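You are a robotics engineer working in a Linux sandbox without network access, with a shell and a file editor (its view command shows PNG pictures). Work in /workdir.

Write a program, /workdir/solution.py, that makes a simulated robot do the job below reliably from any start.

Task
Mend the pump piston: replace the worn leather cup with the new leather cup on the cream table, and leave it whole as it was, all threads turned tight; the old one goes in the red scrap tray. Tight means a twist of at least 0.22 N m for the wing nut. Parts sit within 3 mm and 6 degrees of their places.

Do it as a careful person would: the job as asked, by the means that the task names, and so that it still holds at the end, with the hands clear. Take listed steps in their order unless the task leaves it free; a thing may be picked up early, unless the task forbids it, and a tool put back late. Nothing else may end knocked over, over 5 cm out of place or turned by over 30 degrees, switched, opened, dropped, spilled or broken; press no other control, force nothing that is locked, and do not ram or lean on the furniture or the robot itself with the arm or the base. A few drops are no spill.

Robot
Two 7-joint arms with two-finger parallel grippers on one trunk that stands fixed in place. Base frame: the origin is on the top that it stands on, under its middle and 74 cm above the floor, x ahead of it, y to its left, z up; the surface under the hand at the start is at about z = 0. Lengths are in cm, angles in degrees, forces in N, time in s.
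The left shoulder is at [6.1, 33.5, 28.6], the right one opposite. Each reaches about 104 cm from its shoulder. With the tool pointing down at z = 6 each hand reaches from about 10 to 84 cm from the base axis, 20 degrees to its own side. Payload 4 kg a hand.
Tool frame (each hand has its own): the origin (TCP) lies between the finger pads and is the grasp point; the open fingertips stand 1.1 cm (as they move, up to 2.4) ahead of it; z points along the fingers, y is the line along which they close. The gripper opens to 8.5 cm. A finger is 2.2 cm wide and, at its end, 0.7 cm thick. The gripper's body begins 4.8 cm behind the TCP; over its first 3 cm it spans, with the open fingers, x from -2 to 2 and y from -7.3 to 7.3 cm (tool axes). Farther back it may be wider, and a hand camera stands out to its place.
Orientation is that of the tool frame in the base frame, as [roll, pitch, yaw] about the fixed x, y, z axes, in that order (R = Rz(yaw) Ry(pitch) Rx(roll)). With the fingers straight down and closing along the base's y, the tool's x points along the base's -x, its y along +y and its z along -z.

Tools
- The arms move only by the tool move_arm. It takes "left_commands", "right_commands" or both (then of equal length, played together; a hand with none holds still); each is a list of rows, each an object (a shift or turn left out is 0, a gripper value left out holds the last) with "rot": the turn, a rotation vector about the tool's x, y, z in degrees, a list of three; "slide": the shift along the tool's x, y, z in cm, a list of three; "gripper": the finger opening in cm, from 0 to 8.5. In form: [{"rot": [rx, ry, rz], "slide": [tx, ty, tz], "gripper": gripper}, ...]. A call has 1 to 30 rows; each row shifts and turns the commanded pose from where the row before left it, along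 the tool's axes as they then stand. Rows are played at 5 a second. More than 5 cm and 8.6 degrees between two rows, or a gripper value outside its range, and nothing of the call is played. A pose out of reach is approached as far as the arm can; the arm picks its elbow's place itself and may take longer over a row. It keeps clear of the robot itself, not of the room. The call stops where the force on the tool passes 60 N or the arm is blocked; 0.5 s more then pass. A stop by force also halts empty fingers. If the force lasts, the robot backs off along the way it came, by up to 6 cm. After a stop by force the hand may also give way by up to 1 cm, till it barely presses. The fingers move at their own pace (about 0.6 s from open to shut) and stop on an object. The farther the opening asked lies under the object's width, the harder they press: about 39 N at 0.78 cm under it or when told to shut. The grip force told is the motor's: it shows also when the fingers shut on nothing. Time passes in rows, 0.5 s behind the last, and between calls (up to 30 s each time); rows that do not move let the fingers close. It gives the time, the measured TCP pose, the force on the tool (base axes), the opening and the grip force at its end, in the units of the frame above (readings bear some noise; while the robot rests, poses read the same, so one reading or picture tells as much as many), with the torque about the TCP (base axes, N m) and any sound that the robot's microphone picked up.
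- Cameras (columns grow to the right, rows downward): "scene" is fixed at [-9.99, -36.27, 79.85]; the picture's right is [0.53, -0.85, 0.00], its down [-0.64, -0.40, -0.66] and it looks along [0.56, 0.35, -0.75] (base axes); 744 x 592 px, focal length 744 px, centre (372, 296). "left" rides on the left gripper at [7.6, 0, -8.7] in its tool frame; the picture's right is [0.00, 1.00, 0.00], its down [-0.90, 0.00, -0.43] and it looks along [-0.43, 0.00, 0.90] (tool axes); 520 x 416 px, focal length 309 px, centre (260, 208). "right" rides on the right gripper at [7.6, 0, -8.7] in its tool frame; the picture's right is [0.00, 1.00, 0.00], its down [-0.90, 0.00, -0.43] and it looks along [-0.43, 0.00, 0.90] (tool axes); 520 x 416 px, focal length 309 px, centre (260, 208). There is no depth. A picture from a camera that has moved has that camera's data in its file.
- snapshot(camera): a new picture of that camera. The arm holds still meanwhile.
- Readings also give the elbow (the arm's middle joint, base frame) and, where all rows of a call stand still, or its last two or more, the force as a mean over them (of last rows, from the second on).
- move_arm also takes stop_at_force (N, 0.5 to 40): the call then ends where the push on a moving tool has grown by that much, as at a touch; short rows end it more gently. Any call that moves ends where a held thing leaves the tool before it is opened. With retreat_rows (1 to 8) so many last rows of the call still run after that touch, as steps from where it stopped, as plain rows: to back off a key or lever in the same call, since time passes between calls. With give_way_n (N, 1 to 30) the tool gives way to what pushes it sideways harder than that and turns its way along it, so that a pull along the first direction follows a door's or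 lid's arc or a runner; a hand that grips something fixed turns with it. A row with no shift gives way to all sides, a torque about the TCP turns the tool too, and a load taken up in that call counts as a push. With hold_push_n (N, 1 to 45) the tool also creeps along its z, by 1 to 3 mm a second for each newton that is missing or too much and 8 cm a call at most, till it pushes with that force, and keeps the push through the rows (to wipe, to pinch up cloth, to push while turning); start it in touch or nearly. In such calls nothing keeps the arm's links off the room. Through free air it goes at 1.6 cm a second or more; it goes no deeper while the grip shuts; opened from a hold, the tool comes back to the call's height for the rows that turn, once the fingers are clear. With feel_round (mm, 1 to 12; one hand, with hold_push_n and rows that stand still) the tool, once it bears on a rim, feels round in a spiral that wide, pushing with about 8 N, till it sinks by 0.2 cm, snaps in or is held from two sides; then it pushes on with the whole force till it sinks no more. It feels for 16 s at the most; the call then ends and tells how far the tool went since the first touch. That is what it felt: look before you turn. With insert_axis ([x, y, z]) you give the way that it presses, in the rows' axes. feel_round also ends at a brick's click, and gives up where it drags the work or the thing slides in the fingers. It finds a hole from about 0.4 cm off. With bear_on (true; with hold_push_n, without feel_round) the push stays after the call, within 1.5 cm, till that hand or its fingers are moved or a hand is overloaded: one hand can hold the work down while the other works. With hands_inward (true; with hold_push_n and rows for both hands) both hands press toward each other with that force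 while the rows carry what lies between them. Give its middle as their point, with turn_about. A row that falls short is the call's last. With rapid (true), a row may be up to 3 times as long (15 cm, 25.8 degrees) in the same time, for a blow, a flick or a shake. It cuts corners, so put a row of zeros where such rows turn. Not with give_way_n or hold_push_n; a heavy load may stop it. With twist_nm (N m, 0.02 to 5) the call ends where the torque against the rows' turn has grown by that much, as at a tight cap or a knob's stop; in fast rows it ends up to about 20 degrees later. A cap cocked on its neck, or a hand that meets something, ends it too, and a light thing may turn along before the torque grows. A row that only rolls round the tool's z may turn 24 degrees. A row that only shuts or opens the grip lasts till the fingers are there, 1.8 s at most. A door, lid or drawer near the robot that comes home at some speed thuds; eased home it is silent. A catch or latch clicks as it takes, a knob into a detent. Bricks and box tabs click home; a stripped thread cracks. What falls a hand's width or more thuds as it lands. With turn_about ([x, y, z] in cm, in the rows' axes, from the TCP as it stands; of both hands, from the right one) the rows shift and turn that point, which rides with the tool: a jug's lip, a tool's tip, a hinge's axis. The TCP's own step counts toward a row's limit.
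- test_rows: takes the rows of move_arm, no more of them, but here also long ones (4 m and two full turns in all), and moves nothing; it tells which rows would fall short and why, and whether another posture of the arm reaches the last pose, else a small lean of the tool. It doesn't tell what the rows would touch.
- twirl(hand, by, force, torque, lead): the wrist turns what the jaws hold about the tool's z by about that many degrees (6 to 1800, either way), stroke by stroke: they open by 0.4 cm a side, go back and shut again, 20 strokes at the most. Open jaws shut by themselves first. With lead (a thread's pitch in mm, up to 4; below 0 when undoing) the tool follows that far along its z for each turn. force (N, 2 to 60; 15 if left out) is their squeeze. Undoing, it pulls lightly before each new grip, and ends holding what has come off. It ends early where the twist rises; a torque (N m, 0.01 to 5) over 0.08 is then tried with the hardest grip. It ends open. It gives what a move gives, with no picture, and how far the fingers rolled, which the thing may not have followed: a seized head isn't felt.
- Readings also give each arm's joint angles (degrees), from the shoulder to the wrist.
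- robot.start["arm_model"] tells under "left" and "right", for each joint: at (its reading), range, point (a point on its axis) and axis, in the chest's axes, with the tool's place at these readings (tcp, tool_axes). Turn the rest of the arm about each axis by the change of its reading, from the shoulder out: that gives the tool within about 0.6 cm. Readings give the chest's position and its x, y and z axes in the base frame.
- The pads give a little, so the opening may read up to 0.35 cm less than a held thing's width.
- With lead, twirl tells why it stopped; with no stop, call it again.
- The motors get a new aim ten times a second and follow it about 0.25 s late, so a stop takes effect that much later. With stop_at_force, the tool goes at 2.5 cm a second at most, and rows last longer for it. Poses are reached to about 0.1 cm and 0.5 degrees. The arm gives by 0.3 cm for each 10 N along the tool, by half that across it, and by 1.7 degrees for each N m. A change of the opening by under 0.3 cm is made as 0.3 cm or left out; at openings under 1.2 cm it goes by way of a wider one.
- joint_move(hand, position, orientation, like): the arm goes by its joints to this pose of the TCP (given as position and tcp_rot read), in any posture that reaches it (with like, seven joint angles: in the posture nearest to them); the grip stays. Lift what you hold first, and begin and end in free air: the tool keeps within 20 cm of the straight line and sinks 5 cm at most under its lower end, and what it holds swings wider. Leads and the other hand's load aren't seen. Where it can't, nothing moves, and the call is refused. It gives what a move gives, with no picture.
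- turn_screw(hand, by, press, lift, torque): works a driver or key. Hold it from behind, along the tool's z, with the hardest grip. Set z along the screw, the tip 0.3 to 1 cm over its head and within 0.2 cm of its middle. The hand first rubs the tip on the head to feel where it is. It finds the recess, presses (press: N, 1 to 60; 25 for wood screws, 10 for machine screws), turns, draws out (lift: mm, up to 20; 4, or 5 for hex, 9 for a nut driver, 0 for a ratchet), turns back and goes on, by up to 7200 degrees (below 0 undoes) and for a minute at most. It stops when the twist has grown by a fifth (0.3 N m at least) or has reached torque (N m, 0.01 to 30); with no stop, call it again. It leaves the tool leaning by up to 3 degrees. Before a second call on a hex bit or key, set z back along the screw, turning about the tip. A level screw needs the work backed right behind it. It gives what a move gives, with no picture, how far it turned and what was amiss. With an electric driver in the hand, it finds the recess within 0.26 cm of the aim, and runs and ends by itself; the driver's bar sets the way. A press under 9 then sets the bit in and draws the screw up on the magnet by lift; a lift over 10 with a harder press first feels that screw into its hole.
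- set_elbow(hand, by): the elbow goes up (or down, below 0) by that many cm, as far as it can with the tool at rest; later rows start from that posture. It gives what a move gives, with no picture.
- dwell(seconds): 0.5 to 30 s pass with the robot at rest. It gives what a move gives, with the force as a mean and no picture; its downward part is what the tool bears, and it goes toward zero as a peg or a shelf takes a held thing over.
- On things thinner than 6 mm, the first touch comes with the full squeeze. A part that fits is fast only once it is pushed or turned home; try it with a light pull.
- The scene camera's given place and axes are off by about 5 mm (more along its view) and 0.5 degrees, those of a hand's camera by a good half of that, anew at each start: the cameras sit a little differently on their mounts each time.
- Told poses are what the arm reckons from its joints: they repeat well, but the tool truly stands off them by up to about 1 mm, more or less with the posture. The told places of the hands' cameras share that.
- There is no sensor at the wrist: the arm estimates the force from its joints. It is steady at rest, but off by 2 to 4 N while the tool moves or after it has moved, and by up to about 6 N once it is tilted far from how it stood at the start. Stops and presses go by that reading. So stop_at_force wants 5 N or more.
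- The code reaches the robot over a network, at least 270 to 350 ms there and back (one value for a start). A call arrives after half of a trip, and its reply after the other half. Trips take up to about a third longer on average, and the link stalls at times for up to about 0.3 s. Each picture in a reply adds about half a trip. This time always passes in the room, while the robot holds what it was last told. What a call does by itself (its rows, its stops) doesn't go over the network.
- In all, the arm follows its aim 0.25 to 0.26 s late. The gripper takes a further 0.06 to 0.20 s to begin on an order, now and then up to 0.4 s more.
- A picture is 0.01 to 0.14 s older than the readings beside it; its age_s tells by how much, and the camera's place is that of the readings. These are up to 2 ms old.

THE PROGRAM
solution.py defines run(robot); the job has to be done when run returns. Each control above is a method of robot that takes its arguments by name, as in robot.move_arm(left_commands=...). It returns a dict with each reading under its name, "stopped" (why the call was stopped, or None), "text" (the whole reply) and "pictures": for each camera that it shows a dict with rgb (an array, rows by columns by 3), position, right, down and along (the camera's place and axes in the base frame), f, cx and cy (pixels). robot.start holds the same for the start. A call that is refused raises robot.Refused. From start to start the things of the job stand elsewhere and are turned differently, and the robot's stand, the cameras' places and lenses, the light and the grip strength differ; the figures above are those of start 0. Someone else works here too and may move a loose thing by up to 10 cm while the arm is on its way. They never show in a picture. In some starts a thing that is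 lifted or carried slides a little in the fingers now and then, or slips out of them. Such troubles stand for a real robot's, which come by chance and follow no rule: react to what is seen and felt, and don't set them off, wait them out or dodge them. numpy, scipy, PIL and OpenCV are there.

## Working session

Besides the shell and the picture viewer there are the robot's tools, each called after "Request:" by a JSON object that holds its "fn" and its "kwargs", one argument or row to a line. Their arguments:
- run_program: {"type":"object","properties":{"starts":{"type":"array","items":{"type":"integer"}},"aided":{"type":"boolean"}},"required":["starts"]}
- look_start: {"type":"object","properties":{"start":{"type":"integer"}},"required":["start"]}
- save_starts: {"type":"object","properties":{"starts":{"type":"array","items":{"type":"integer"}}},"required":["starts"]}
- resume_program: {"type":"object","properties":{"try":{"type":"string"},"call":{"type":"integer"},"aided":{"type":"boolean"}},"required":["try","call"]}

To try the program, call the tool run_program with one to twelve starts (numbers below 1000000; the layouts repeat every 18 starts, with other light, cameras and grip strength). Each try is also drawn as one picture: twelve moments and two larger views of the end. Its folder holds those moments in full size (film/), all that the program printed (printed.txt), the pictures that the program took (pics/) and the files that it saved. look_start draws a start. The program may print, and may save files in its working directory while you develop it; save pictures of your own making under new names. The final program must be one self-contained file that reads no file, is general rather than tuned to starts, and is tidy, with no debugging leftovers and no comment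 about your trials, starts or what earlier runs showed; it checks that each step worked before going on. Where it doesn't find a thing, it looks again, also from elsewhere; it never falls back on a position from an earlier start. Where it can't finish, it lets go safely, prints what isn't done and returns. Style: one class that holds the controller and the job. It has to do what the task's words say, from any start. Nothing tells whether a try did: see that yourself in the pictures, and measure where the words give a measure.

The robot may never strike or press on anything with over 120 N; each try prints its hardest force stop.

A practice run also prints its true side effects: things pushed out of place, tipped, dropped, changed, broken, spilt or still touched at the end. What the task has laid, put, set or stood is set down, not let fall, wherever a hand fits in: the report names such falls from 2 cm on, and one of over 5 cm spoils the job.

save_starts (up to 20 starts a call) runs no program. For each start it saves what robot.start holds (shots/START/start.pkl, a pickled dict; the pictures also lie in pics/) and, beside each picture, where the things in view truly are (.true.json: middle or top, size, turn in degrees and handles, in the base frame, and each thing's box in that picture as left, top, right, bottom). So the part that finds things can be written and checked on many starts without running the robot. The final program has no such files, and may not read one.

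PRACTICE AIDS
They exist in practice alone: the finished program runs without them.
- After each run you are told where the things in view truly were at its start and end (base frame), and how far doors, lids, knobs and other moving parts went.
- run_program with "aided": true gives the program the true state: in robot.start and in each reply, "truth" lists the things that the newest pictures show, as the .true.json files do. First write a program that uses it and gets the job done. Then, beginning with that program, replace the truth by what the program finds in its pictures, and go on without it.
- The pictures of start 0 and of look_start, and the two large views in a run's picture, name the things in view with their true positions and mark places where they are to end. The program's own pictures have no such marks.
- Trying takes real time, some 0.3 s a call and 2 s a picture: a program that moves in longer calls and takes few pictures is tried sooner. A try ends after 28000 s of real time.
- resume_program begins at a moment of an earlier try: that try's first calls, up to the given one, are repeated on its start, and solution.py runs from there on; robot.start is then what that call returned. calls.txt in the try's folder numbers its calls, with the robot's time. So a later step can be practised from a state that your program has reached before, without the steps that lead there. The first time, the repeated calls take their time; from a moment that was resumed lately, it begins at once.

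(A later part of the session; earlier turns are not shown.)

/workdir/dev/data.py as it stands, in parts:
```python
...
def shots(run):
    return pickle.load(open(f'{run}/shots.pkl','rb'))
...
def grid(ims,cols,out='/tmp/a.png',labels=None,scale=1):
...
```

```bash
cd /workdir && cat dev/aided.py
```

```text
import numpy as np, pickle
from scipy.spatial.transform import Rotation as Rot
def down(psi, tilt=0):
    return Rot.from_euler('z',psi,degrees=True).as_matrix()@np.diag([-1.,1,-1])@Rot.from_euler('y',tilt,degrees=True).as_matrix()
def wrap(a,m=360): return (a+m/2)%m-m/2
SH=np.array([6.1,-33.5])
def az(p): return np.degrees(np.arctan2(p[1]-SH[1],p[0]-SH[0]))
class Lost(Exception): pass
NUT,FOL,WORN,CUP='wing nut','brass follower','worn leather cup','leather cup'
GRIP={NUT:2.62,FOL:3.75,WORN:2.15,CUP:2.25}
SHUT={NUT:0,FOL:0,WORN:4.8,CUP:4.8}
WIDE={NUT:4.5,FOL:5.0,WORN:7.6,CUP:7.6}
REL={NUT:4.0,FOL:4.0,WORN:6.6,CUP:6.6}
HALF={NUT:1.05,FOL:1.2,WORN:.8,CUP:.8}
SEAT={NUT:9.6,FOL:7.2,WORN:6.8,CUP:6.8}
class J:
    def __init__(s,robot):
        s.r=robot; s.last=robot.start; s.shots=[]; s.T={}; s.held=None; s.rel=None; s.prev={}; s.n=0; s.rod=None
        s.note(robot.start)
    def note(s,o):
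        for t in o.get('truth',[]):
            if 'centre' not in t: continue
            if t['name']==CUP and abs(t['centre'][2]-5.0)<.15 and t['tilt']<3 and (s.rod is None or np.hypot(*(np.array(t['centre'][:2])-s.rod))<.3): continue
            s.T[t['name']]=t
        p,R=s.pose()
        for n,t in s.T.items():
            c=np.array(t['centre'])
            if n==s.held:
                rel=R.T@(c-p)
                if s.rel is None or np.linalg.norm(rel-s.rel[0])>.2 or abs(t['tilt']-s.rel[1])>2:
                    print(f'  ** held {n} rel',np.round(rel,2),'tilt',t['tilt'],'yaw',t['yaw'],'at',t['centre'],'t',s.last['time']); s.rel=(rel,t['tilt'])
            elif n in s.prev and np.linalg.norm(c-s.prev[n])>.25: print(f'  ** moved {n}',s.prev[n],'->',c,'tilt',t['tilt'],'yaw',t['yaw'],'t',s.last['time'])
            s.prev[n]=c
    def pose(s,h='right'):
        return np.array(s.last[h+'_position'],float),Rot.from_euler('xyz',s.last[h+'_tcp_rot'],degrees=True).as_matrix()
    def psi(s):
        R=s.pose()[1]; return np.degrees(np.arctan2(-R[0,1],R[1,1]))
    def mid(s,p): return s.psi()-s.last['right_joint angles'][6]+az(p)-az(s.pose()[0])
    def mv(s,rows,tag='',h='right',quiet=False,**k):
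        o=s.r.move_arm(**{h+'_commands':rows},**k); s.last=o; s.n+=1
        ex=[l for l in o['text'].split('\n') if not l.startswith(('left_','right_','time','chest')) and 'joints allow' not in l]
        if not quiet or ex: print(s.n,tag,o['time'],o[h+'_position'],'psi',round(s.psi()),'F',o[h+'_wrist_force'],'M',o[h+'_moment'],o[h+'_finger_gap'],o[h+'_gripper_force'],'j7',o[h+'_joint angles'][6],'el',o[h+'_elbow'],ex or '')
        s.note(o); return o
    def to(s,p,yaw=None,tag='to',step=4.,g=None,fine=0,quiet=False,**k):
        p=np.array(p,float); p0,R0=s.pose(); psi=s.psi()
        turn=0 if yaw is None else s.mid(p)+wrap(yaw-s.mid(p))-psi
        lean=Rot.from_matrix(R0.T@down(psi)).as_rotvec()
        n=int(max(1,np.ceil(np.linalg.norm(p-p0)/step),np.ceil((abs(turn)+np.degrees(np.linalg.norm(lean)))/8.4)))
        Rs=[Rot.from_euler('z',turn*i/n,degrees=True).as_matrix()@R0@Rot.from_rotvec(lean*i/n).as_matrix() for i in range(n+1)]
        rows=[{'rot':Rot.from_matrix(a.T@b).as_rotvec(degrees=True).tolist(),'slide':(a.T@(p-p0)/n).tolist()} for a,b in zip(Rs,Rs[1:])]
        if g is not None: rows[0]['gripper']=g
        for i in range(0,n,30):
            o=s.mv(rows[i:i+30],tag,quiet=quiet,**k)
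            if o['stopped']: return o
        for i in range(fine):
            if np.linalg.norm(s.pose()[0]-p)<0.05: break
            o=s.to(p,yaw,tag+' fine',quiet=True)
        return o
    def snap(s,tag,c='right'):
        o=s.r.snapshot(camera=c); s.n+=1; s.note(o)
        pic=dict(o['pictures'][c]); 
        s.shots.append(dict(tag=tag,cam=c,pic=pic,read={k:v for k,v in s.last.items() if k not in('pictures','truth','arm_model')},truth=dict(s.T),held=s.held))
        print(s.n,'snap',tag)
    def park(s):
        p0,R0=s.pose('left'); p=np.array([36,20,70.]); R=down(-25,-35)
        if R[0,2]<0: R=down(-25,35)
        rv=Rot.from_matrix(R0.T@R).as_rotvec(degrees=True); n=14
        rows=[{'rot':(rv/n).tolist(),'slide':((R0@Rot.from_rotvec(rv*i/n,degrees=True).as_matrix()).T@(p-p0)/n).tolist(),'gripper':2} for i in range(n)]
        s.mv(rows,'park',h='left')
    def C(s,n): return np.array(s.T[n]['centre'])
    def travel(s,p,yaw,g=None,z=17):
        p=np.array(p,float); p0=s.pose()[0]; z=max(z,p[2])
        def chk(o):
            if o['stopped'] and s.held and s.last['right_finger_gap']<(1.5 if s.held in(NUT,FOL) else 4.9) or o['stopped'] and 'left the tool' in o['stopped']: raise Lost()
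        if p0[2]<z-.3: chk(s.to([*p0[:2],z],None,'rise'))
        chk(s.to([*p[:2],z],yaw,'over',g=g))
        if p[2]<z-.3: chk(s.to(p,yaw,'sink'))
    def best_yaw(s,xy,z,opts=None,wide=7.3):
        xy=np.array(xy[:2]); best=[]
        hull=np.array([[x,y,h] for x,y,h in [(0,wide,4.8),(0,-wide,4.8),(0,wide,8),(0,-wide,8),(0,4.5,-1),(0,-4.5,-1),(9,1.5,7),(9,-1.5,7),(9,0,7),(8,4.5,18),(8,-4.5,18)]])
        L=s.T['leaflet']; a=np.radians(L['yaw']); nl=np.array([-np.sin(a),np.cos(a)])
        m=s.mid(xy)
        for yaw in (np.arange(-150,151,15)+m if opts is None else [m+wrap(o-m) for o in opts]):
            P=(down(yaw)@(hull*[1,1,-1]).T).T+[*xy,z]
            d=np.hypot(*(P[:,:2]-s.rod).T); dp=np.where(P[:,2]<8.6,d-3.2,np.where(P[:,2]<12.5,d-2.7,9))
            dl=(np.array(L['centre'][:2])-P[:,:2])@nl-9.65+P[:,2]*.36
            dm=np.hypot(P[:,0]-2,P[:,1])-7; db=np.hypot(*(P[:,:2]-SH).T)-7
            cl=min(dp.min(),dl.min(),dm.min(),db.min(),4)
            best.append((cl-abs(yaw-m)/100-(5 if abs(yaw-m)>160 else 0),yaw,cl))
        b=max(best); print('yaw',np.round(b,1),'mid',round(m)); return b[1]
    def spot(s):
        best=[]
        for a in range(0,360,15):
            for r in (14,17):
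                q=s.rod+r*np.array([np.cos(np.radians(a)),np.sin(np.radians(a))])
                L=s.T['leaflet']; b=np.radians(L['yaw']); nl=np.array([-np.sin(b),np.cos(b)])
                cl=[np.linalg.norm(q-s.C(n)[:2])-3 for n in (NUT,FOL,CUP) if s.C(n)[2]<3]+[np.linalg.norm(q-s.C('red scrap tray')[:2])-8,(np.array(L['centre'][:2])-q)@nl-14,np.hypot(q[0]-2,q[1])-11,np.linalg.norm(q-SH)-13]
                best.append((min(min(cl),9)-r/10-abs(np.linalg.norm(q-SH)-40)/20,tuple(q)))
        return np.array(max(best)[1])
    def grip(s,n):
        s.mv([{'gripper':SHUT[n]}],'grip'); s.held=n; s.rel=None; s.note({})
    def release(s,n):
        s.held=None; s.mv([{'gripper':REL[n]}],'open')
    def offset(s,n):
        d=s.C(n)-s.pose()[0]; d[2]-=HALF[n]; 
        if np.linalg.norm(d-[0,0,-GRIP[n]])>2: raise Lost()
        return np.where(np.abs(d-[0,0,-GRIP[n]])<.2,[0,0,-GRIP[n]],d)
    def pick(s,n):
        for k in range(5):
            c=s.C(n); t=s.T[n]
            yaw=s.best_yaw(c,GRIP[n],[t['yaw'],t['yaw']+180] if n==NUT else None,7.3 if n in(CUP,WORN) else 6.3)
            s.travel([*c[:2],17],yaw,g=WIDE[n]); s.snap('high '+n)
            if np.linalg.norm(s.C(n)-c)>.5: continue
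            s.to([*c[:2],8],yaw,'low'); s.snap('low '+n)
            if np.linalg.norm(s.C(n)-c)>.3: continue
            if t['tilt']>12 or c[2]>2.2: print('NOT UPRIGHT',t); s.to([*c[:2],12],yaw+90); s.snap('odd '+n); s.snap('odd','scene'); raise RuntimeError('odd')
            s.to([*c[:2],5.2],yaw,'near',fine=1)
            o=s.to([*c[:2],c[2]-HALF[n]+GRIP[n]],yaw,'down',step=.5,stop_at_force=10)
            s.snap('around '+n)
            if np.linalg.norm(s.C(n)-c)>.5: continue
            s.grip(n); s.snap('gripped '+n); return
    def lay(s,n,xy,z0=0,yaw=None):
        yaw=s.best_yaw(xy,GRIP[n],wide=6.3) if yaw is None else yaw
        s.travel([*xy,15.5],yaw,z=15.5); s.snap('carried '+n)
        if n==WORN and np.linalg.norm(s.C('red scrap tray')[:2]-xy)>1: xy=s.C('red scrap tray')[:2]; s.to([*xy,15.5],yaw); s.snap('carried '+n)
        d=s.offset(n)
        s.to([*xy,z0-d[2]+1.0],yaw,'sink'); s.offset(n)
        s.to([*xy,z0-d[2]-.5],yaw,'touch',step=.15,stop_at_force=6)
        s.snap('set '+n); s.release(n); s.to([*xy,10],yaw,'up'); s.snap('laid '+n)
    def lift(s,n):
        p=s.pose()[0]
        o=s.to([*p[:2],GRIP[n]+12],None,'lift',step=.5,stop_at_force=15); s.snap('lifted '+n); s.offset(n)
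    def take_off(s,n):
        yaw=s.mid(s.rod)
        s.travel([*s.rod,17],yaw,g=WIDE[n]); s.snap('stack '+n)
        s.to([*s.rod,14],yaw,'near',fine=1)
        s.to([*s.rod,SEAT[n]+GRIP[n]],yaw,'down',step=.5,stop_at_force=10,fine=1)
        s.grip(n); s.snap('gripped on rod '+n); s.lift(n)
    def onto(s,n,yaw):
        p=s.pose()[0]
        s.to([*p[:2],p[2]+2],None,'raise',step=1); s.snap('raised '+n); s.offset(n)
        s.travel([*s.rod,GRIP[n]+12.3],yaw,z=GRIP[n]+12.3); s.snap('above '+n); d=s.offset(n)
        s.to([*(s.rod-d[:2]),11.1-d[2]],yaw,'aim',fine=2); s.snap('aimed '+n); return s.offset(n)
    def fit(s,n):
        yaw=s.mid(s.rod); d=s.onto(n,yaw)
        s.to([*(s.rod-d[:2]),SEAT[n]-d[2]-.5],yaw,'thread',step=.15,stop_at_force=6)
        for k in range(4):
            if s.pose()[0][2]+d[2]<SEAT[n]+.3: break
            s.snap('stuck '+n)
            s.mv([{}]*5,'feel',hold_push_n=6,feel_round=5)
        s.snap('seated '+n); print(s.T[n]); s.release(n); s.to([*s.rod,17],yaw,'up'); s.snap('fitted '+n); print(s.T[n])
    def unscrew(s):
        m=s.mid(s.rod); y0=m-90+wrap(s.T[NUT]['yaw']-(m-90),180); z=12.2
        s.travel([*s.rod,17],y0,g=6.3); s.to([*s.rod,15],y0,fine=1); s.to([*s.rod,z],y0,'down',step=.5,stop_at_force=10,fine=1)
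        cs=[]
        for k in range(16):
            s.mv([{'gripper':0}],'grip',quiet=True); a=s.pose()[0]
            if k in(0,1,6): s.snap('nut grip')
            s.mv([{'rot':[0,0,-12],'slide':[0,0,-.0875/15]}]*15,'undo'); b=s.pose()[0]; cs.append((a+b)[:2]/2)
            if k in(0,1,6): s.snap('nut turned')
            s.mv([{'slide':[0,0,-.1]}]*3,'pull',quiet=True); dz=s.pose()[0][2]-b[2]; print('   pull',round(dz,2),s.last['right_wrist_force'],s.T[NUT]['centre'],s.T[NUT]['yaw'],'mid',np.round(cs[-1]-s.rod,2))
            if dz>.19: break
            s.mv([{'slide':[0,0,.3]}],quiet=True); z+=.0875
            s.mv([{'gripper':6.3}]+[{'rot':[0,0,12]}]*15,'back',quiet=True)
            s.to([*s.rod,z],y0,quiet=True)
        s.rod=np.mean(cs,0); s.held=NUT; s.rel=None; s.snap('freed'); s.lift(NUT)
    def screw(s):
        y0=s.mid(s.rod)+90; d=s.onto(NUT,y0)
        s.to([*(s.rod-d[:2]),10-d[2]],y0,'touch',step=.1,stop_at_force=6); s.snap('nut touch'); z=s.pose()[0][2]
        for k in range(15):
            o=s.mv([{'rot':[0,0,12],'slide':[0,0,.0875/15]}]*15,'run',twist_nm=.3); print('   ',s.T[NUT])
            if o['stopped']: break
            if k==0:
                b=s.pose()[0]; s.mv([{'slide':[0,0,-.1]}]*2,'pull',quiet=True); print('   pull',s.pose()[0][2]-b[2],s.last['right_wrist_force']); s.mv([{'slide':[0,0,.2]}],quiet=True)
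            z-=.0875; s.held=None
            s.mv([{'gripper':6.3}]+[{'rot':[0,0,-12]}]*15,'back',quiet=True); s.to([*s.rod,z],y0,quiet=True); s.mv([{'gripper':0}],quiet=True)
        s.held=None
        for i in range(16):
            o=s.mv([{'rot':[0,0,4]}],'tight'); print('   ',s.T[NUT]['yaw'])
            if o['right_moment'][2]>.9: break
        s.snap('tight'); s.release(NUT); s.to([*s.rod,19],None); s.snap('done')
    def retry(s,n,f,picked):
        for k in range(4):
            try:
                if not picked: s.pick(n)
                return f()
            except Lost:
                print('LOST',n,s.T[n]); s.held=None; picked=False; s.snap('lost '+n)
                s.last=s.r.dwell(seconds=1); s.n+=1; s.note(s.last); p=s.pose()[0]; s.to([*p[:2],max(p[2],22)],None); s.snap('lost high '+n); s.snap('lost','scene'); print(s.T[n])
    def run(s):
        s.rod=s.C(NUT)[:2]; s.park()
        m=s.mid(s.rod)
        s.to([*s.rod,max(28,s.pose()[0][2]-6)],m+90,'survey'); s.snap('survey'); s.snap('scene','scene')
        for y in (90,0,-90):
            s.to([*s.rod,18],m+y,'view'); s.snap('piston')
        try: s.unscrew(); ok=True
        except Lost: ok=False; s.held=None
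        s.retry(NUT,lambda:s.lay(NUT,s.spot()),ok)
        try: s.take_off(FOL); ok=True
        except Lost: ok=False; s.held=None
        s.retry(FOL,lambda:s.lay(FOL,s.spot()),ok)
        try: s.take_off(WORN); ok=True
        except Lost: ok=False; s.held=None
        T='red scrap tray'
        s.retry(WORN,lambda:s.lay(WORN,s.C(T)[:2],.4,s.best_yaw(s.C(T),2.6,[s.T[T]['yaw']+90,s.T[T]['yaw']-90])),ok)
        s.travel([*s.rod,17],s.mid(s.rod)); s.snap('bare')
        s.retry(CUP,lambda:s.fit(CUP),False)
        s.retry(FOL,lambda:s.fit(FOL),False)
        s.retry(NUT,s.screw,False)
        s.to([*s.rod,30],None); s.snap('end'); s.snap('end','scene')
def run(robot):
    j=J(robot)
    try: j.run()
    except RuntimeError as e: print('END',e)
    finally: pickle.dump(j.shots,open('shots.pkl','wb'))
```

```bash
cd /workdir && cat dev/dims.py dev/D.json dev/fitdims.py dev/data.py dev/vis.py dev/sheet.py
```

```text
from geo import *
D=dict(cup_r=2.8,cup_ri=2.5,cup_rf=2.5,cup_rb=2.8,cup_floor=.4,cup_hole=.67,fl_r=2.2,fl_t=.35,boss=1.2,fl_hole=.67,fl_top=2.4,hub=1.04,hub_h=1.1,nut_hole=.63,wing_t=.24,
 px=11.6,py=8.0,pz=.8,bx=4.7,by=2.9,br=.72,bz=1.2,sp_r=2.2,rod=.58,rod_top=10.6,
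 w0x=1.0,w0z=.15,w1x=2.28,w1z=.6,w2x=2.6,w2z=1.15,w3x=2.6,w3z=1.55,w4x=2.4,w4z=1.95,w5x=2.0,w5z=2.1,w6x=1.5,w6z=2.0,w7x=.9,w7z=1.2)
def shapes(D):
    d=SimpleNamespace(**D); S={}
    S['cup']=turned([(d.cup_hole,0),(d.cup_rb,0),(d.cup_r,1.6),(d.cup_ri,1.6),(d.cup_rf,d.cup_floor),(d.cup_hole,d.cup_floor)])
    S['fol']=turned([(d.fl_hole,0),(d.fl_r,0),(d.fl_r,d.fl_t),(d.boss,d.fl_t),(d.boss,d.fl_top),(d.fl_hole,d.fl_top)])
    W=[(D[f'w{i}x'],D[f'w{i}z']) for i in range(8)]
    S['nut']=joined(turned([(d.nut_hole,0),(d.hub,0),(d.hub,d.hub_h),(d.nut_hole,d.hub_h)]),*[slab([(s*x,z) for x,z in W],-d.wing_t,d.wing_t,(0,2,1)) for s in(1,-1)])
    hexa=lambda c:[(c[0]+d.br*np.sin(a),c[1]+d.br*np.cos(a)) for a in np.arange(6)*np.pi/3]
    S['plate']=joined(slab(box(d.px,d.py),0,d.pz),*[slab(hexa(c),d.pz,d.bz) for c in box(2*d.bx,2*d.by)])
    S['spacer']=turned([(0,0),(d.sp_r,0),(d.sp_r,2.2),(0,2.2)])
    S['rod']=turned([(0,0),(d.rod,0),(d.rod,d.rod_top),(0,d.rod_top)])
    return S
def stack(S,c,yaw,what):
    it=[('plate',0),('cup',4.2),('spacer',4.6),('rod',0)]+[('cup',6.8),('fol',7.2),('nut',9.6)][:what]
    return [(S[n],frame([c[0],c[1],z],[0,0,yaw])) for n,z in it]
{"cup_r": 2.801, "cup_ri": 2.492, "cup_rf": 2.5, "cup_rb": 2.715, "cup_floor": 0.4, "cup_hole": 0.67, "fl_r": 2.2, "fl_t": 0.348, "boss": 1.2, "fl_hole": 0.67, "fl_top": 2.4, "hub": 1.047, "hub_h": 1.072, "nut_hole": 0.642, "wing_t": 0.24, "px": 11.647, "py": 8.057, "pz": 1.011, "bx": 4.739, "by": 2.923, "br": 0.699, "bz": 1.112, "sp_r": 2.236, "rod": 0.505, "rod_top": 10.596, "w0x": 1.0, "w0z": 0.15, "w1x": 2.28, "w1z": 0.6, "w2x": 2.6, "w2z": 1.15, "w3x": 2.6, "w3z": 1.55, "w4x": 2.4, "w4z": 1.95, "w5x": 2.0, "w5z": 2.1, "w6x": 1.5, "w6z": 2.0, "w7x": 0.9, "w7z": 1.2}import sys; sys.path.insert(0,'/workdir/dev')
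from data import *; from dims import *
import time,json
def world_outline(v,items):
    P=[];N=[]
    for i,(sh,po) in enumerate(items):
        p,n=outline(v,sh,po,[x for j,x in enumerate(items) if j!=i]); P.append(apply(po,p)); N.append(n*len(p))
    P=np.vstack(P); return P,np.hstack(N)/len(P)
def calib(views,S,c,yaw,x=None,what=None):
    sig=np.array([.3,.3,.3,.4,.4,.4,1,1,3])
    x=np.zeros(9) if x is None else x
    for level in (('coarse','fine','fine') if not x.any() else ('fine',)):
        for v in views: v.pose=v.told@frame(x[:3],x[3:6])
        base=frame([c[0]+x[6],c[1]+x[7],0],[0,0,yaw+x[8]])
        O=[world_outline(v,stack(S,base[:2,3],yaw+x[8],w)) for v,w in zip(views,what)]
        O=[(apply(np.linalg.inv(base),p),n) for p,n in O]
        def cost(y):
            y=y*sig*.2; fix=frame(y[:3],y[3:6]); b=frame([c[0]+y[6],c[1]+y[7],0],[0,0,yaw+y[8]]); s=0
            for v,(p,n) in zip(views,O):
                v.pose=v.told@fix; s+=match(getattr(v,level),project(v,apply(b,p)),n)
            return -s/len(views)*10+.01*((y/sig)**2).sum()
        r=minimize(cost,x/sig/.2,method='BFGS',options=dict(eps=.02,gtol=2e-2,maxiter=40)); x=r.x*sig*.2
    for v in views: v.pose=v.told@frame(x[:3],x[3:6])
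    return x,-r.fun/10
if __name__=='__main__':
    if os.path.exists('dev/D.json'): D.update(json.load(open('dev/D.json')))
    R=[]
    for r in runs('011','012'):
        sh=shots(r); t=sh[0]['truth']['wing nut']
        ss=[s for s in sh if s['tag'] in('piston','survey','bare')]
        R.append(dict(name=r[-7:],c=t['centre'],yaw=t['yaw'],views=[make_view(s['pic']) for s in ss],what=[0 if s['tag']=='bare' else 3 for s in ss],x=None))
    keys='px py pz bx by br bz cup_r cup_ri cup_rb sp_r rod rod_top fl_t hub hub_h nut_hole'.split()
    for it in range(3):
        S=shapes(D)
        for q in R:
            t0=time.time(); q['x'],sc=calib(q['views'],S,q['c'],q['yaw'],q['x'],q['what'])
            if it!=1: print(q['name'],np.round(q['x'],2),round(sc,3),round(time.time()-t0,1),flush=True)
        if it==2: break
        def total(D,k):
            S=shapes(D); s=0
            for q in R[it::2]:
                for v,w in list(zip(q['views'],q['what']))[2:]:
                    items=stack(S,np.array(q['c'][:2])+q['x'][6:8],q['yaw']+q['x'][8],w)
                    n={'p':'plate','b':'plate','c':'cup','s':'spacer','r':'rod','f':'fol','h':'nut','n':'nut'}[k[0]]
                    for i,(a,b) in enumerate(items):
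                        if a is S[n]:
                            p,nn=outline(v,a,b,items[:i]+items[i+1:]); s+=match(v.fine,project(v,apply(b,p)),nn)
            return s
        for k in keys:
            st=.04 if k not in('pz','bz','px','py','rod_top','hub_h','fl_t') else .08
            d=np.arange(-2,3)*st; y=[total({**D,k:D[k]+e},k) for e in d]; a=np.polyfit(d,y,2)
            e=np.clip(-a[1]/2/a[0],d[0],d[-1]) if a[0]<0 else d[np.argmax(y)]; D[k]=round(D[k]+e,3)
        print({k:float(D[k]) for k in keys},flush=True); json.dump(D,open('dev/D.json','w'))
    pickle.dump({q['name']:q['x'] for q in R},open('dev/cal.pkl','wb'))
import pickle,glob,numpy as np,cv2,os
from PIL import Image, ImageDraw
def shots(run):
    return pickle.load(open(f'{run}/shots.pkl','rb'))
def runs(*pre): 
    return sorted([r for p in pre for r in glob.glob(f'/workdir/runs/{p}_start*') if os.path.exists(r+'/shots.pkl')],key=lambda r:(r.split('/')[-1][:3],int(r.split('start')[-1])))
def grid(ims,cols,out='/tmp/a.png',labels=None,scale=1):
    ims=[Image.fromarray(i) for i in ims]; ims=[i.resize((int(i.width*scale),int(i.height*scale)),Image.LANCZOS) for i in ims]
    w=max(i.width for i in ims); h=max(i.height for i in ims)
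    W=Image.new('RGB',(w*cols,h*((len(ims)+cols-1)//cols)))
    for k,i in enumerate(ims):
        if labels: ImageDraw.Draw(i).text((2,2),str(labels[k]),fill=(255,0,255))
        W.paste(i,((k%cols)*w,(k//cols)*h))
    W.save(out)
import json,numpy as np,cv2
from PIL import Image
def load(png):
    d=json.load(open(png[:-4]+'.json')); d['rgb']=np.array(Image.open(png).convert('RGB')); return d
def proj(d,P):
    q=np.asarray(P,float)-np.array(d['position']); z=q@np.array(d['along'])
    return np.stack([d['cx']+d['f']*(q@np.array(d['right']))/z,d['cy']+d['f']*(q@np.array(d['down']))/z],-1)
def ray(d,uv):
    uv=np.asarray(uv,float)
    return np.array(d['along'])+(uv[...,:1]-d['cx'])/d['f']*np.array(d['right'])+(uv[...,1:]-d['cy'])/d['f']*np.array(d['down'])
def onz(d,uv,z):
    r=ray(d,uv); p=np.array(d['position']); return p+r*((z-p[2])/r[...,2:])
def ortho(d,c,yaw,z,half,res,grid=None):
    hx,hy=half if hasattr(half,'__len__') else (half,half)
    x=np.arange(-hx,hx,res); y=np.arange(hy,-hy,-res); X,Y=np.meshgrid(x,y); a=np.radians(yaw)
    P=np.stack([c[0]+X*np.cos(a)-Y*np.sin(a),c[1]+X*np.sin(a)+Y*np.cos(a),X*0+z],-1)
    uv=proj(d,P).astype(np.float32)-0.5
    im=cv2.remap(d['rgb'],uv[...,0],uv[...,1],cv2.INTER_CUBIC)
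    if grid:
        o=im.copy()
        for g in np.arange(-100,100,grid):
            col=(0,255,255) if abs(g)<1e-6 else (0,0,255)
            u=int(round((g+hx)/res)); v=int(round((hy-g)/res))
            cv2.line(o,(u,0),(u,9999),col,1); cv2.line(o,(0,v),(9999,v),col,1)
        im=cv2.addWeighted(im,.6,o,.4,0)
    return im
import sys,glob
from PIL import Image, ImageDraw
def sheet(files,out,cols=3,scale=1.0,crop=None):
    ims=[Image.open(f).convert('RGB') for f in files]
    if crop: ims=[i.crop(crop) for i in ims]
    w=int(max(i.width for i in ims)*scale);h=int(max(i.height for i in ims)*scale)
    W=Image.new('RGB',(w*cols,h*((len(ims)+cols-1)//cols)))
    for k,(i,f) in enumerate(zip(ims,files)):
        i=i.resize((int(i.width*scale),int(i.height*scale)),Image.LANCZOS)
        ImageDraw.Draw(i).text((3,3),'/'.join(f.split('/')[-3::2]),fill=(255,0,255))
        W.paste(i,((k%cols)*w,(k//cols)*h))
    W.save(out)
if __name__=='__main__':
    import argparse
    a=argparse.ArgumentParser();a.add_argument('f',nargs='+');a.add_argument('-o',default='/tmp/a.png');a.add_argument('-c',type=int,default=3);a.add_argument('-s',type=float,default=1);a.add_argument('--crop')
    a=a.parse_args(); sheet(a.f,a.o,a.c,a.s,tuple(map(int,a.crop.split(','))) if a.crop else None)
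```

```bash
cd /workdir && python dev/sheet.py $(for i in 0 1 2 3 4 5 6 7 8; do echo shots/$i/pics/000_scene.png; done) -o /tmp/s1.png -c 3 -s 0.8 && python dev/sheet.py $(for i in 9 10 11 12 13 14 15 16 17; do echo shots/$i/pics/000_scene.png; done) -o /tmp/s2.png -c 3 -s 0.8 && cat shots/0/pics/000_scene.true.json | head -c 3000
```

```text
{"time_s": 0.0, "things": [{"name": "leather cup", "centre": [35.0, -6.5, 5.0], "size": [5.6, 5.6, 1.6], "yaw": 0.0, "tilt": 0, "foot_top_z": [4.2, 5.8], "box": [326, 360, 372, 389]}, {"name": "piston spacer", "centre": [35.0, -6.5, 5.7], "size": [4.4, 4.4, 2.2], "yaw": 0.0, "tilt": 0, "foot_top_z": [4.6, 6.8], "box": [332, 370, 367, 381]}, {"name": "leather cup", "centre": [12.2, -1.9, 0.8], "size": [5.6, 5.6, 1.6], "yaw": -97.0, "tilt": 0, "foot_top_z": [0.0, 1.6], "box": [178, 486, 229, 538]}, {"name": "brass follower", "centre": [35.0, -6.5, 8.4], "size": [4.4, 4.4, 2.4], "yaw": 0.0, "tilt": 0, "foot_top_z": [7.2, 9.6], "box": [331, 342, 367, 370]}, {"name": "wing nut", "centre": [35.0, -6.5, 10.6], "size": [5.2, 2.1, 2.1], "yaw": 0.0, "tilt": 0, "foot_top_z": [9.6, 11.7], "box": [335, 321, 362, 356]}, {"name": "worn leather cup", "centre": [35.0, -6.5, 7.6], "size": [5.6, 5.6, 1.6], "yaw": 0.0, "tilt": 0, "foot_top_z": [6.8, 8.4], "box": [326, 334, 372, 377]}, {"name": "pump scrap", "top": [62.0, -1.5, 0.4], "size": [13.4, 10.4], "yaw": 0.0}, {"name": "leaflet", "centre": [46.0, 28.8, 13.3], "size": [42.0, 19.3, 26.5], "yaw": -10.0, "tilt": 0, "foot_top_z": [0.0, 26.5], "box": [0, 17, 336, 351]}, {"name": "red scrap tray", "centre": [62.0, -1.5, 1.2], "size": [14.0, 11.0, 2.4], "yaw": 0.0, "tilt": 0, "foot_top_z": [0.0, 2.4], "box": [367, 201, 472, 289]}]}
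```

View /tmp/s1.png

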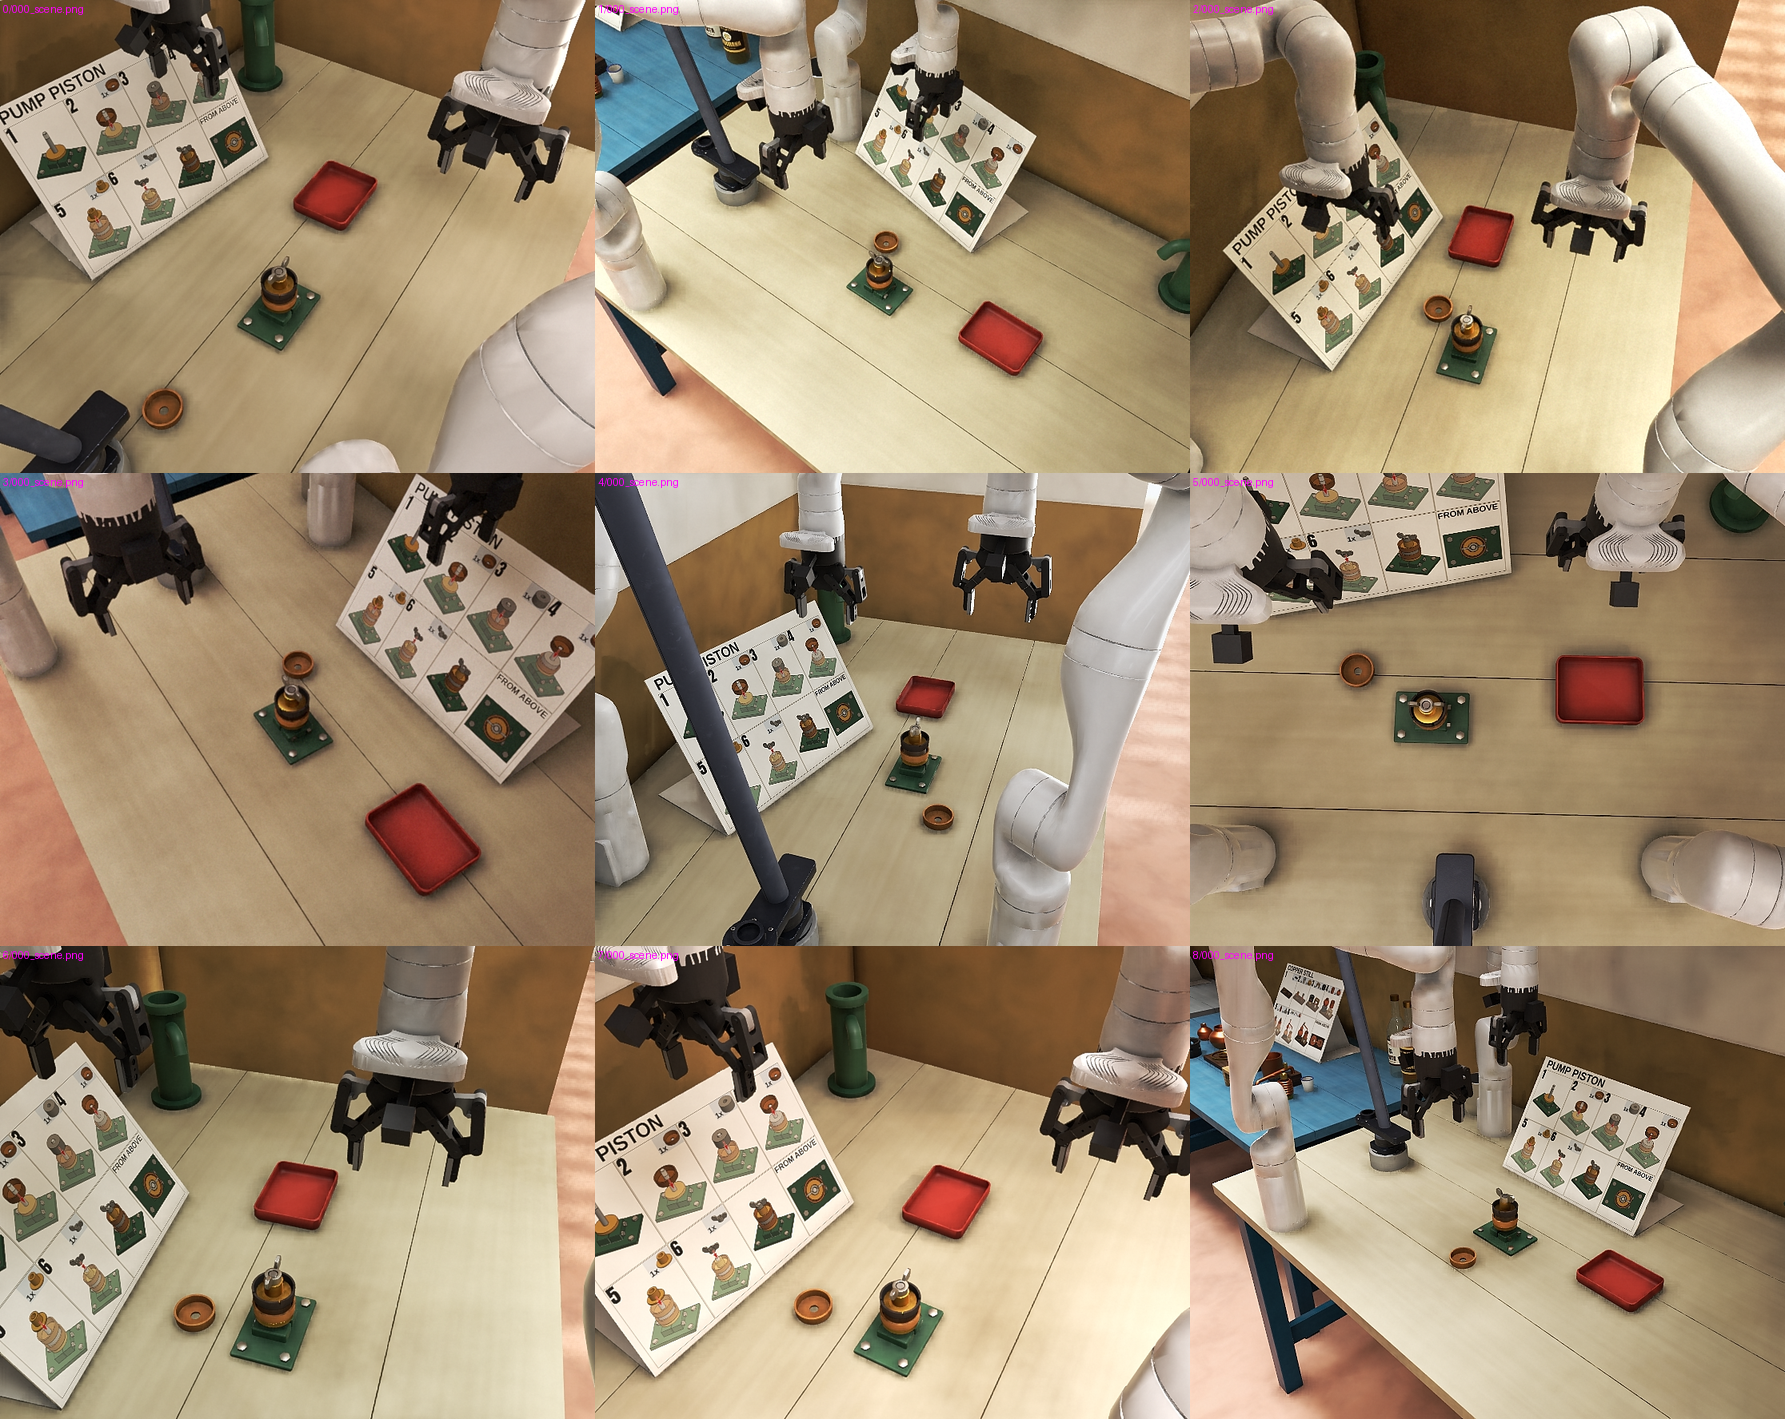

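View /tmp/s2.png

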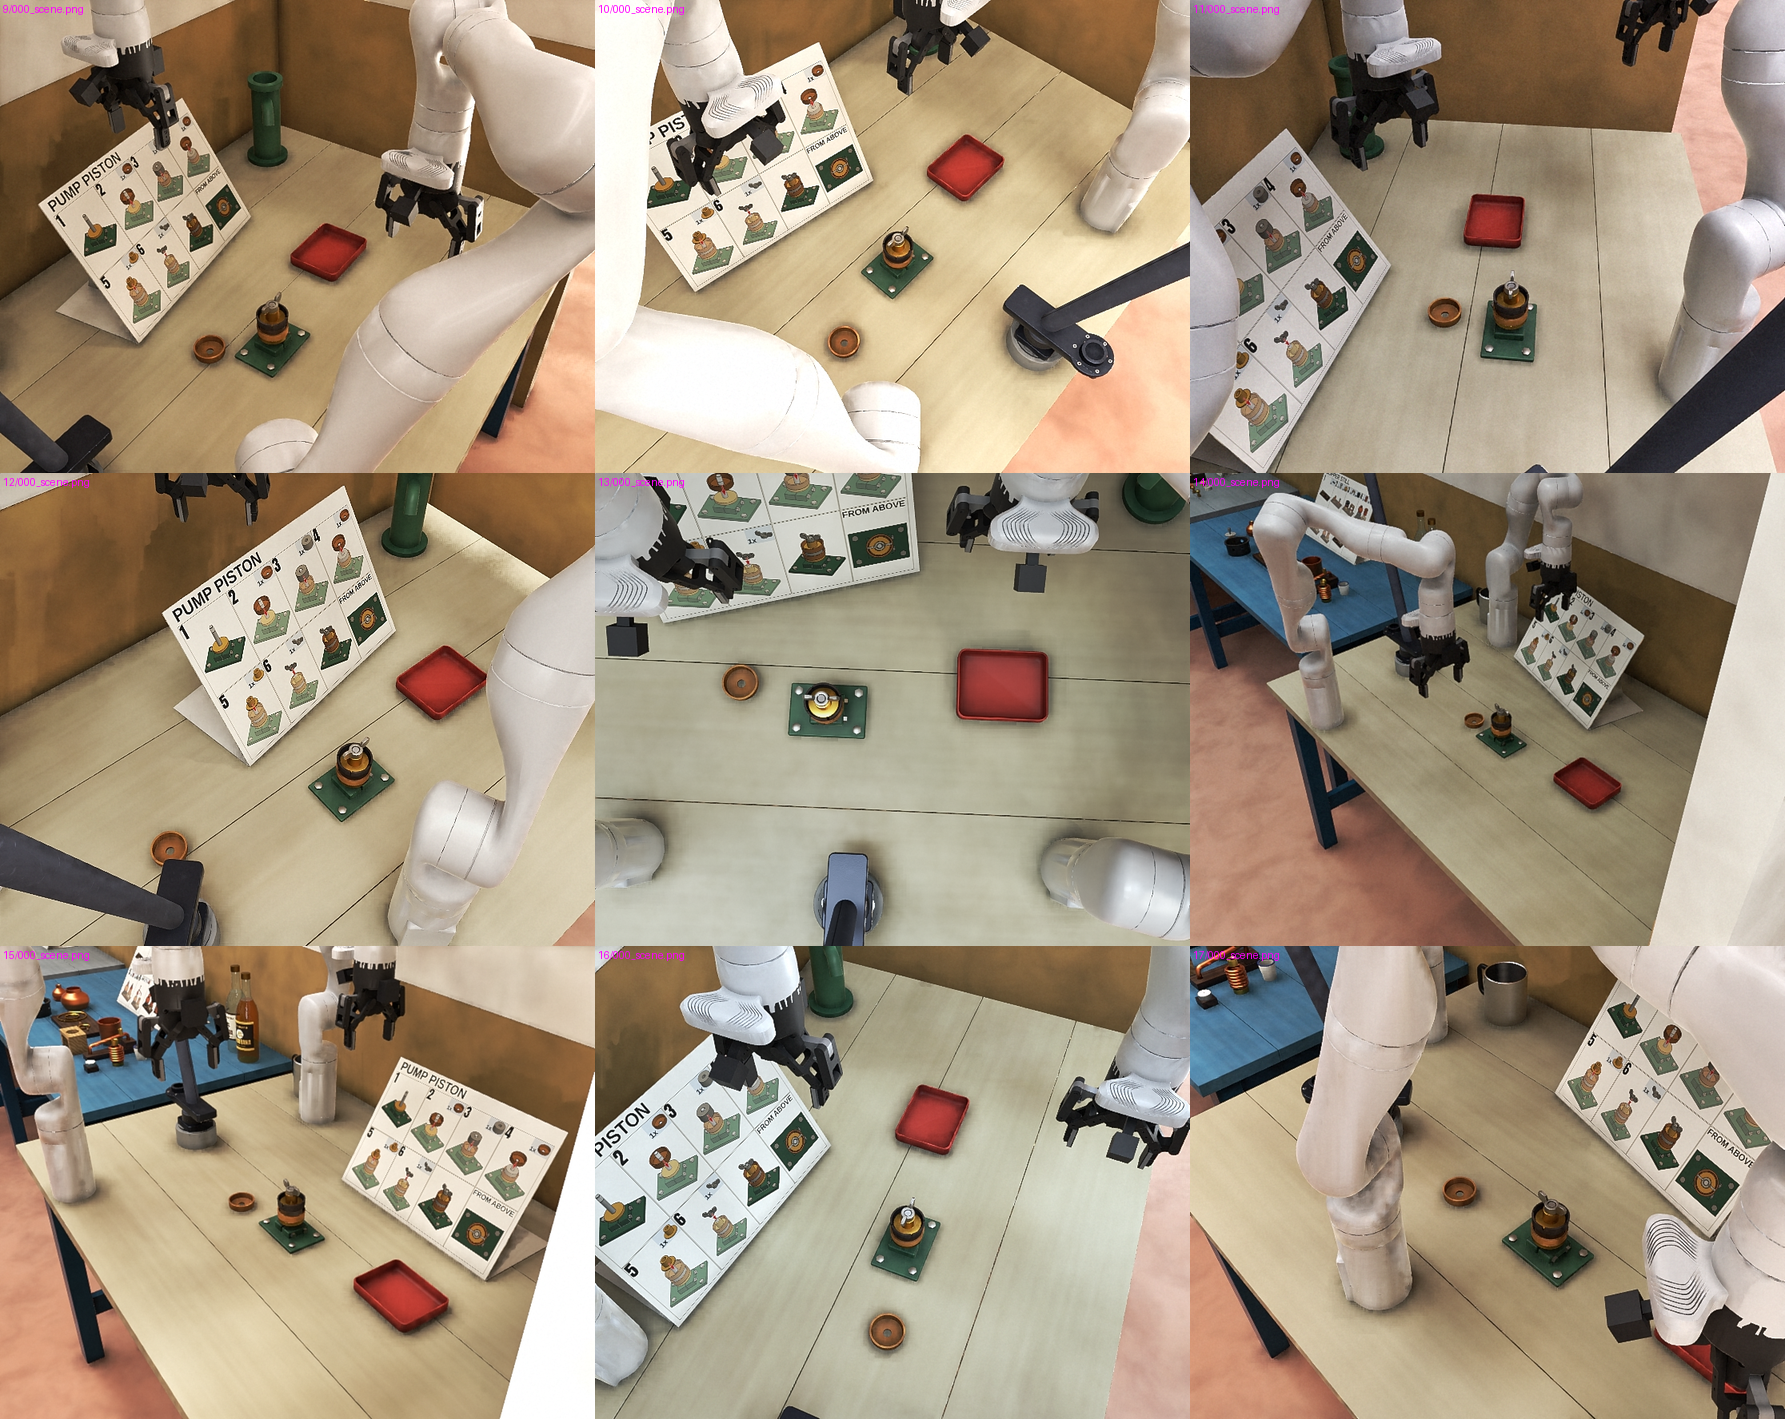

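```bash
cd /workdir && cat > /tmp/g.py <<'E'
import sys; sys.path.insert(0,'dev')
from data import *
sh=shots('runs/012_start4')
print([(i,s['tag']) for i,s in enumerate(sh)])
ss=[s for s in sh if s['cam']=='right']
ss=[s for s in ss if s['tag'].split()[0] in('survey','freed','lifted','laid','bare','high','low','around','gripped','raised','above','aimed','seated','fitted','done','carried')]
grid([s['pic']['rgb'] for s in ss],7,labels=[s['tag'] for s in ss],scale=.53)
E
python /tmp/g.py
```

```text
[(0, 'survey'), (1, 'scene'), (2, 'piston'), (3, 'piston'), (4, 'piston'), (5, 'nut grip'), (6, 'nut turned'), (7, 'nut grip'), (8, 'nut turned'), (9, 'nut grip'), (10, 'nut turned'), (11, 'freed'), (12, 'lifted wing nut'), (13, 'carried wing nut'), (14, 'set wing nut'), (15, 'laid wing nut'), (16, 'stack brass follower'), (17, 'gripped on rod brass follower'), (18, 'lifted brass follower'), (19, 'carried brass follower'), (20, 'set brass follower'), (21, 'laid brass follower'), (22, 'stack worn leather cup'), (23, 'gripped on rod worn leather cup'), (24, 'lifted worn leather cup'), (25, 'carried worn leather cup'), (26, 'set worn leather cup'), (27, 'laid worn leather cup'), (28, 'bare'), (29, 'high leather cup'), (30, 'low leather cup'), (31, 'around leather cup'), (32, 'high leather cup'), (33, 'low leather cup'), (34, 'around leather cup'), (35, 'gripped leather cup'), (36, 'raised leather cup'), (37, 'above leather cup'), (38, 'aimed leather cup'), (39, 'stuck leather cup'), (40, 'seated leather cup'), (41, 'fitted leather cup'), (42, 'high brass follower'), (43, 'low brass follower'), (44, 'around brass follower'), (45, 'gripped brass follower'), (46, 'raised brass follower'), (47, 'above brass follower'), (48, 'aimed brass follower'), (49, 'stuck brass follower'), (50,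 'seated brass follower'), (51, 'fitted brass follower'), (52, 'high wing nut'), (53, 'low wing nut'), (54, 'around wing nut'), (55, 'gripped wing nut'), (56, 'raised wing nut'), (57, 'above wing nut'), (58, 'aimed wing nut'), (59, 'nut touch'), (60, 'tight'), (61, 'done'), (62, 'end'), (63, 'end')]
```

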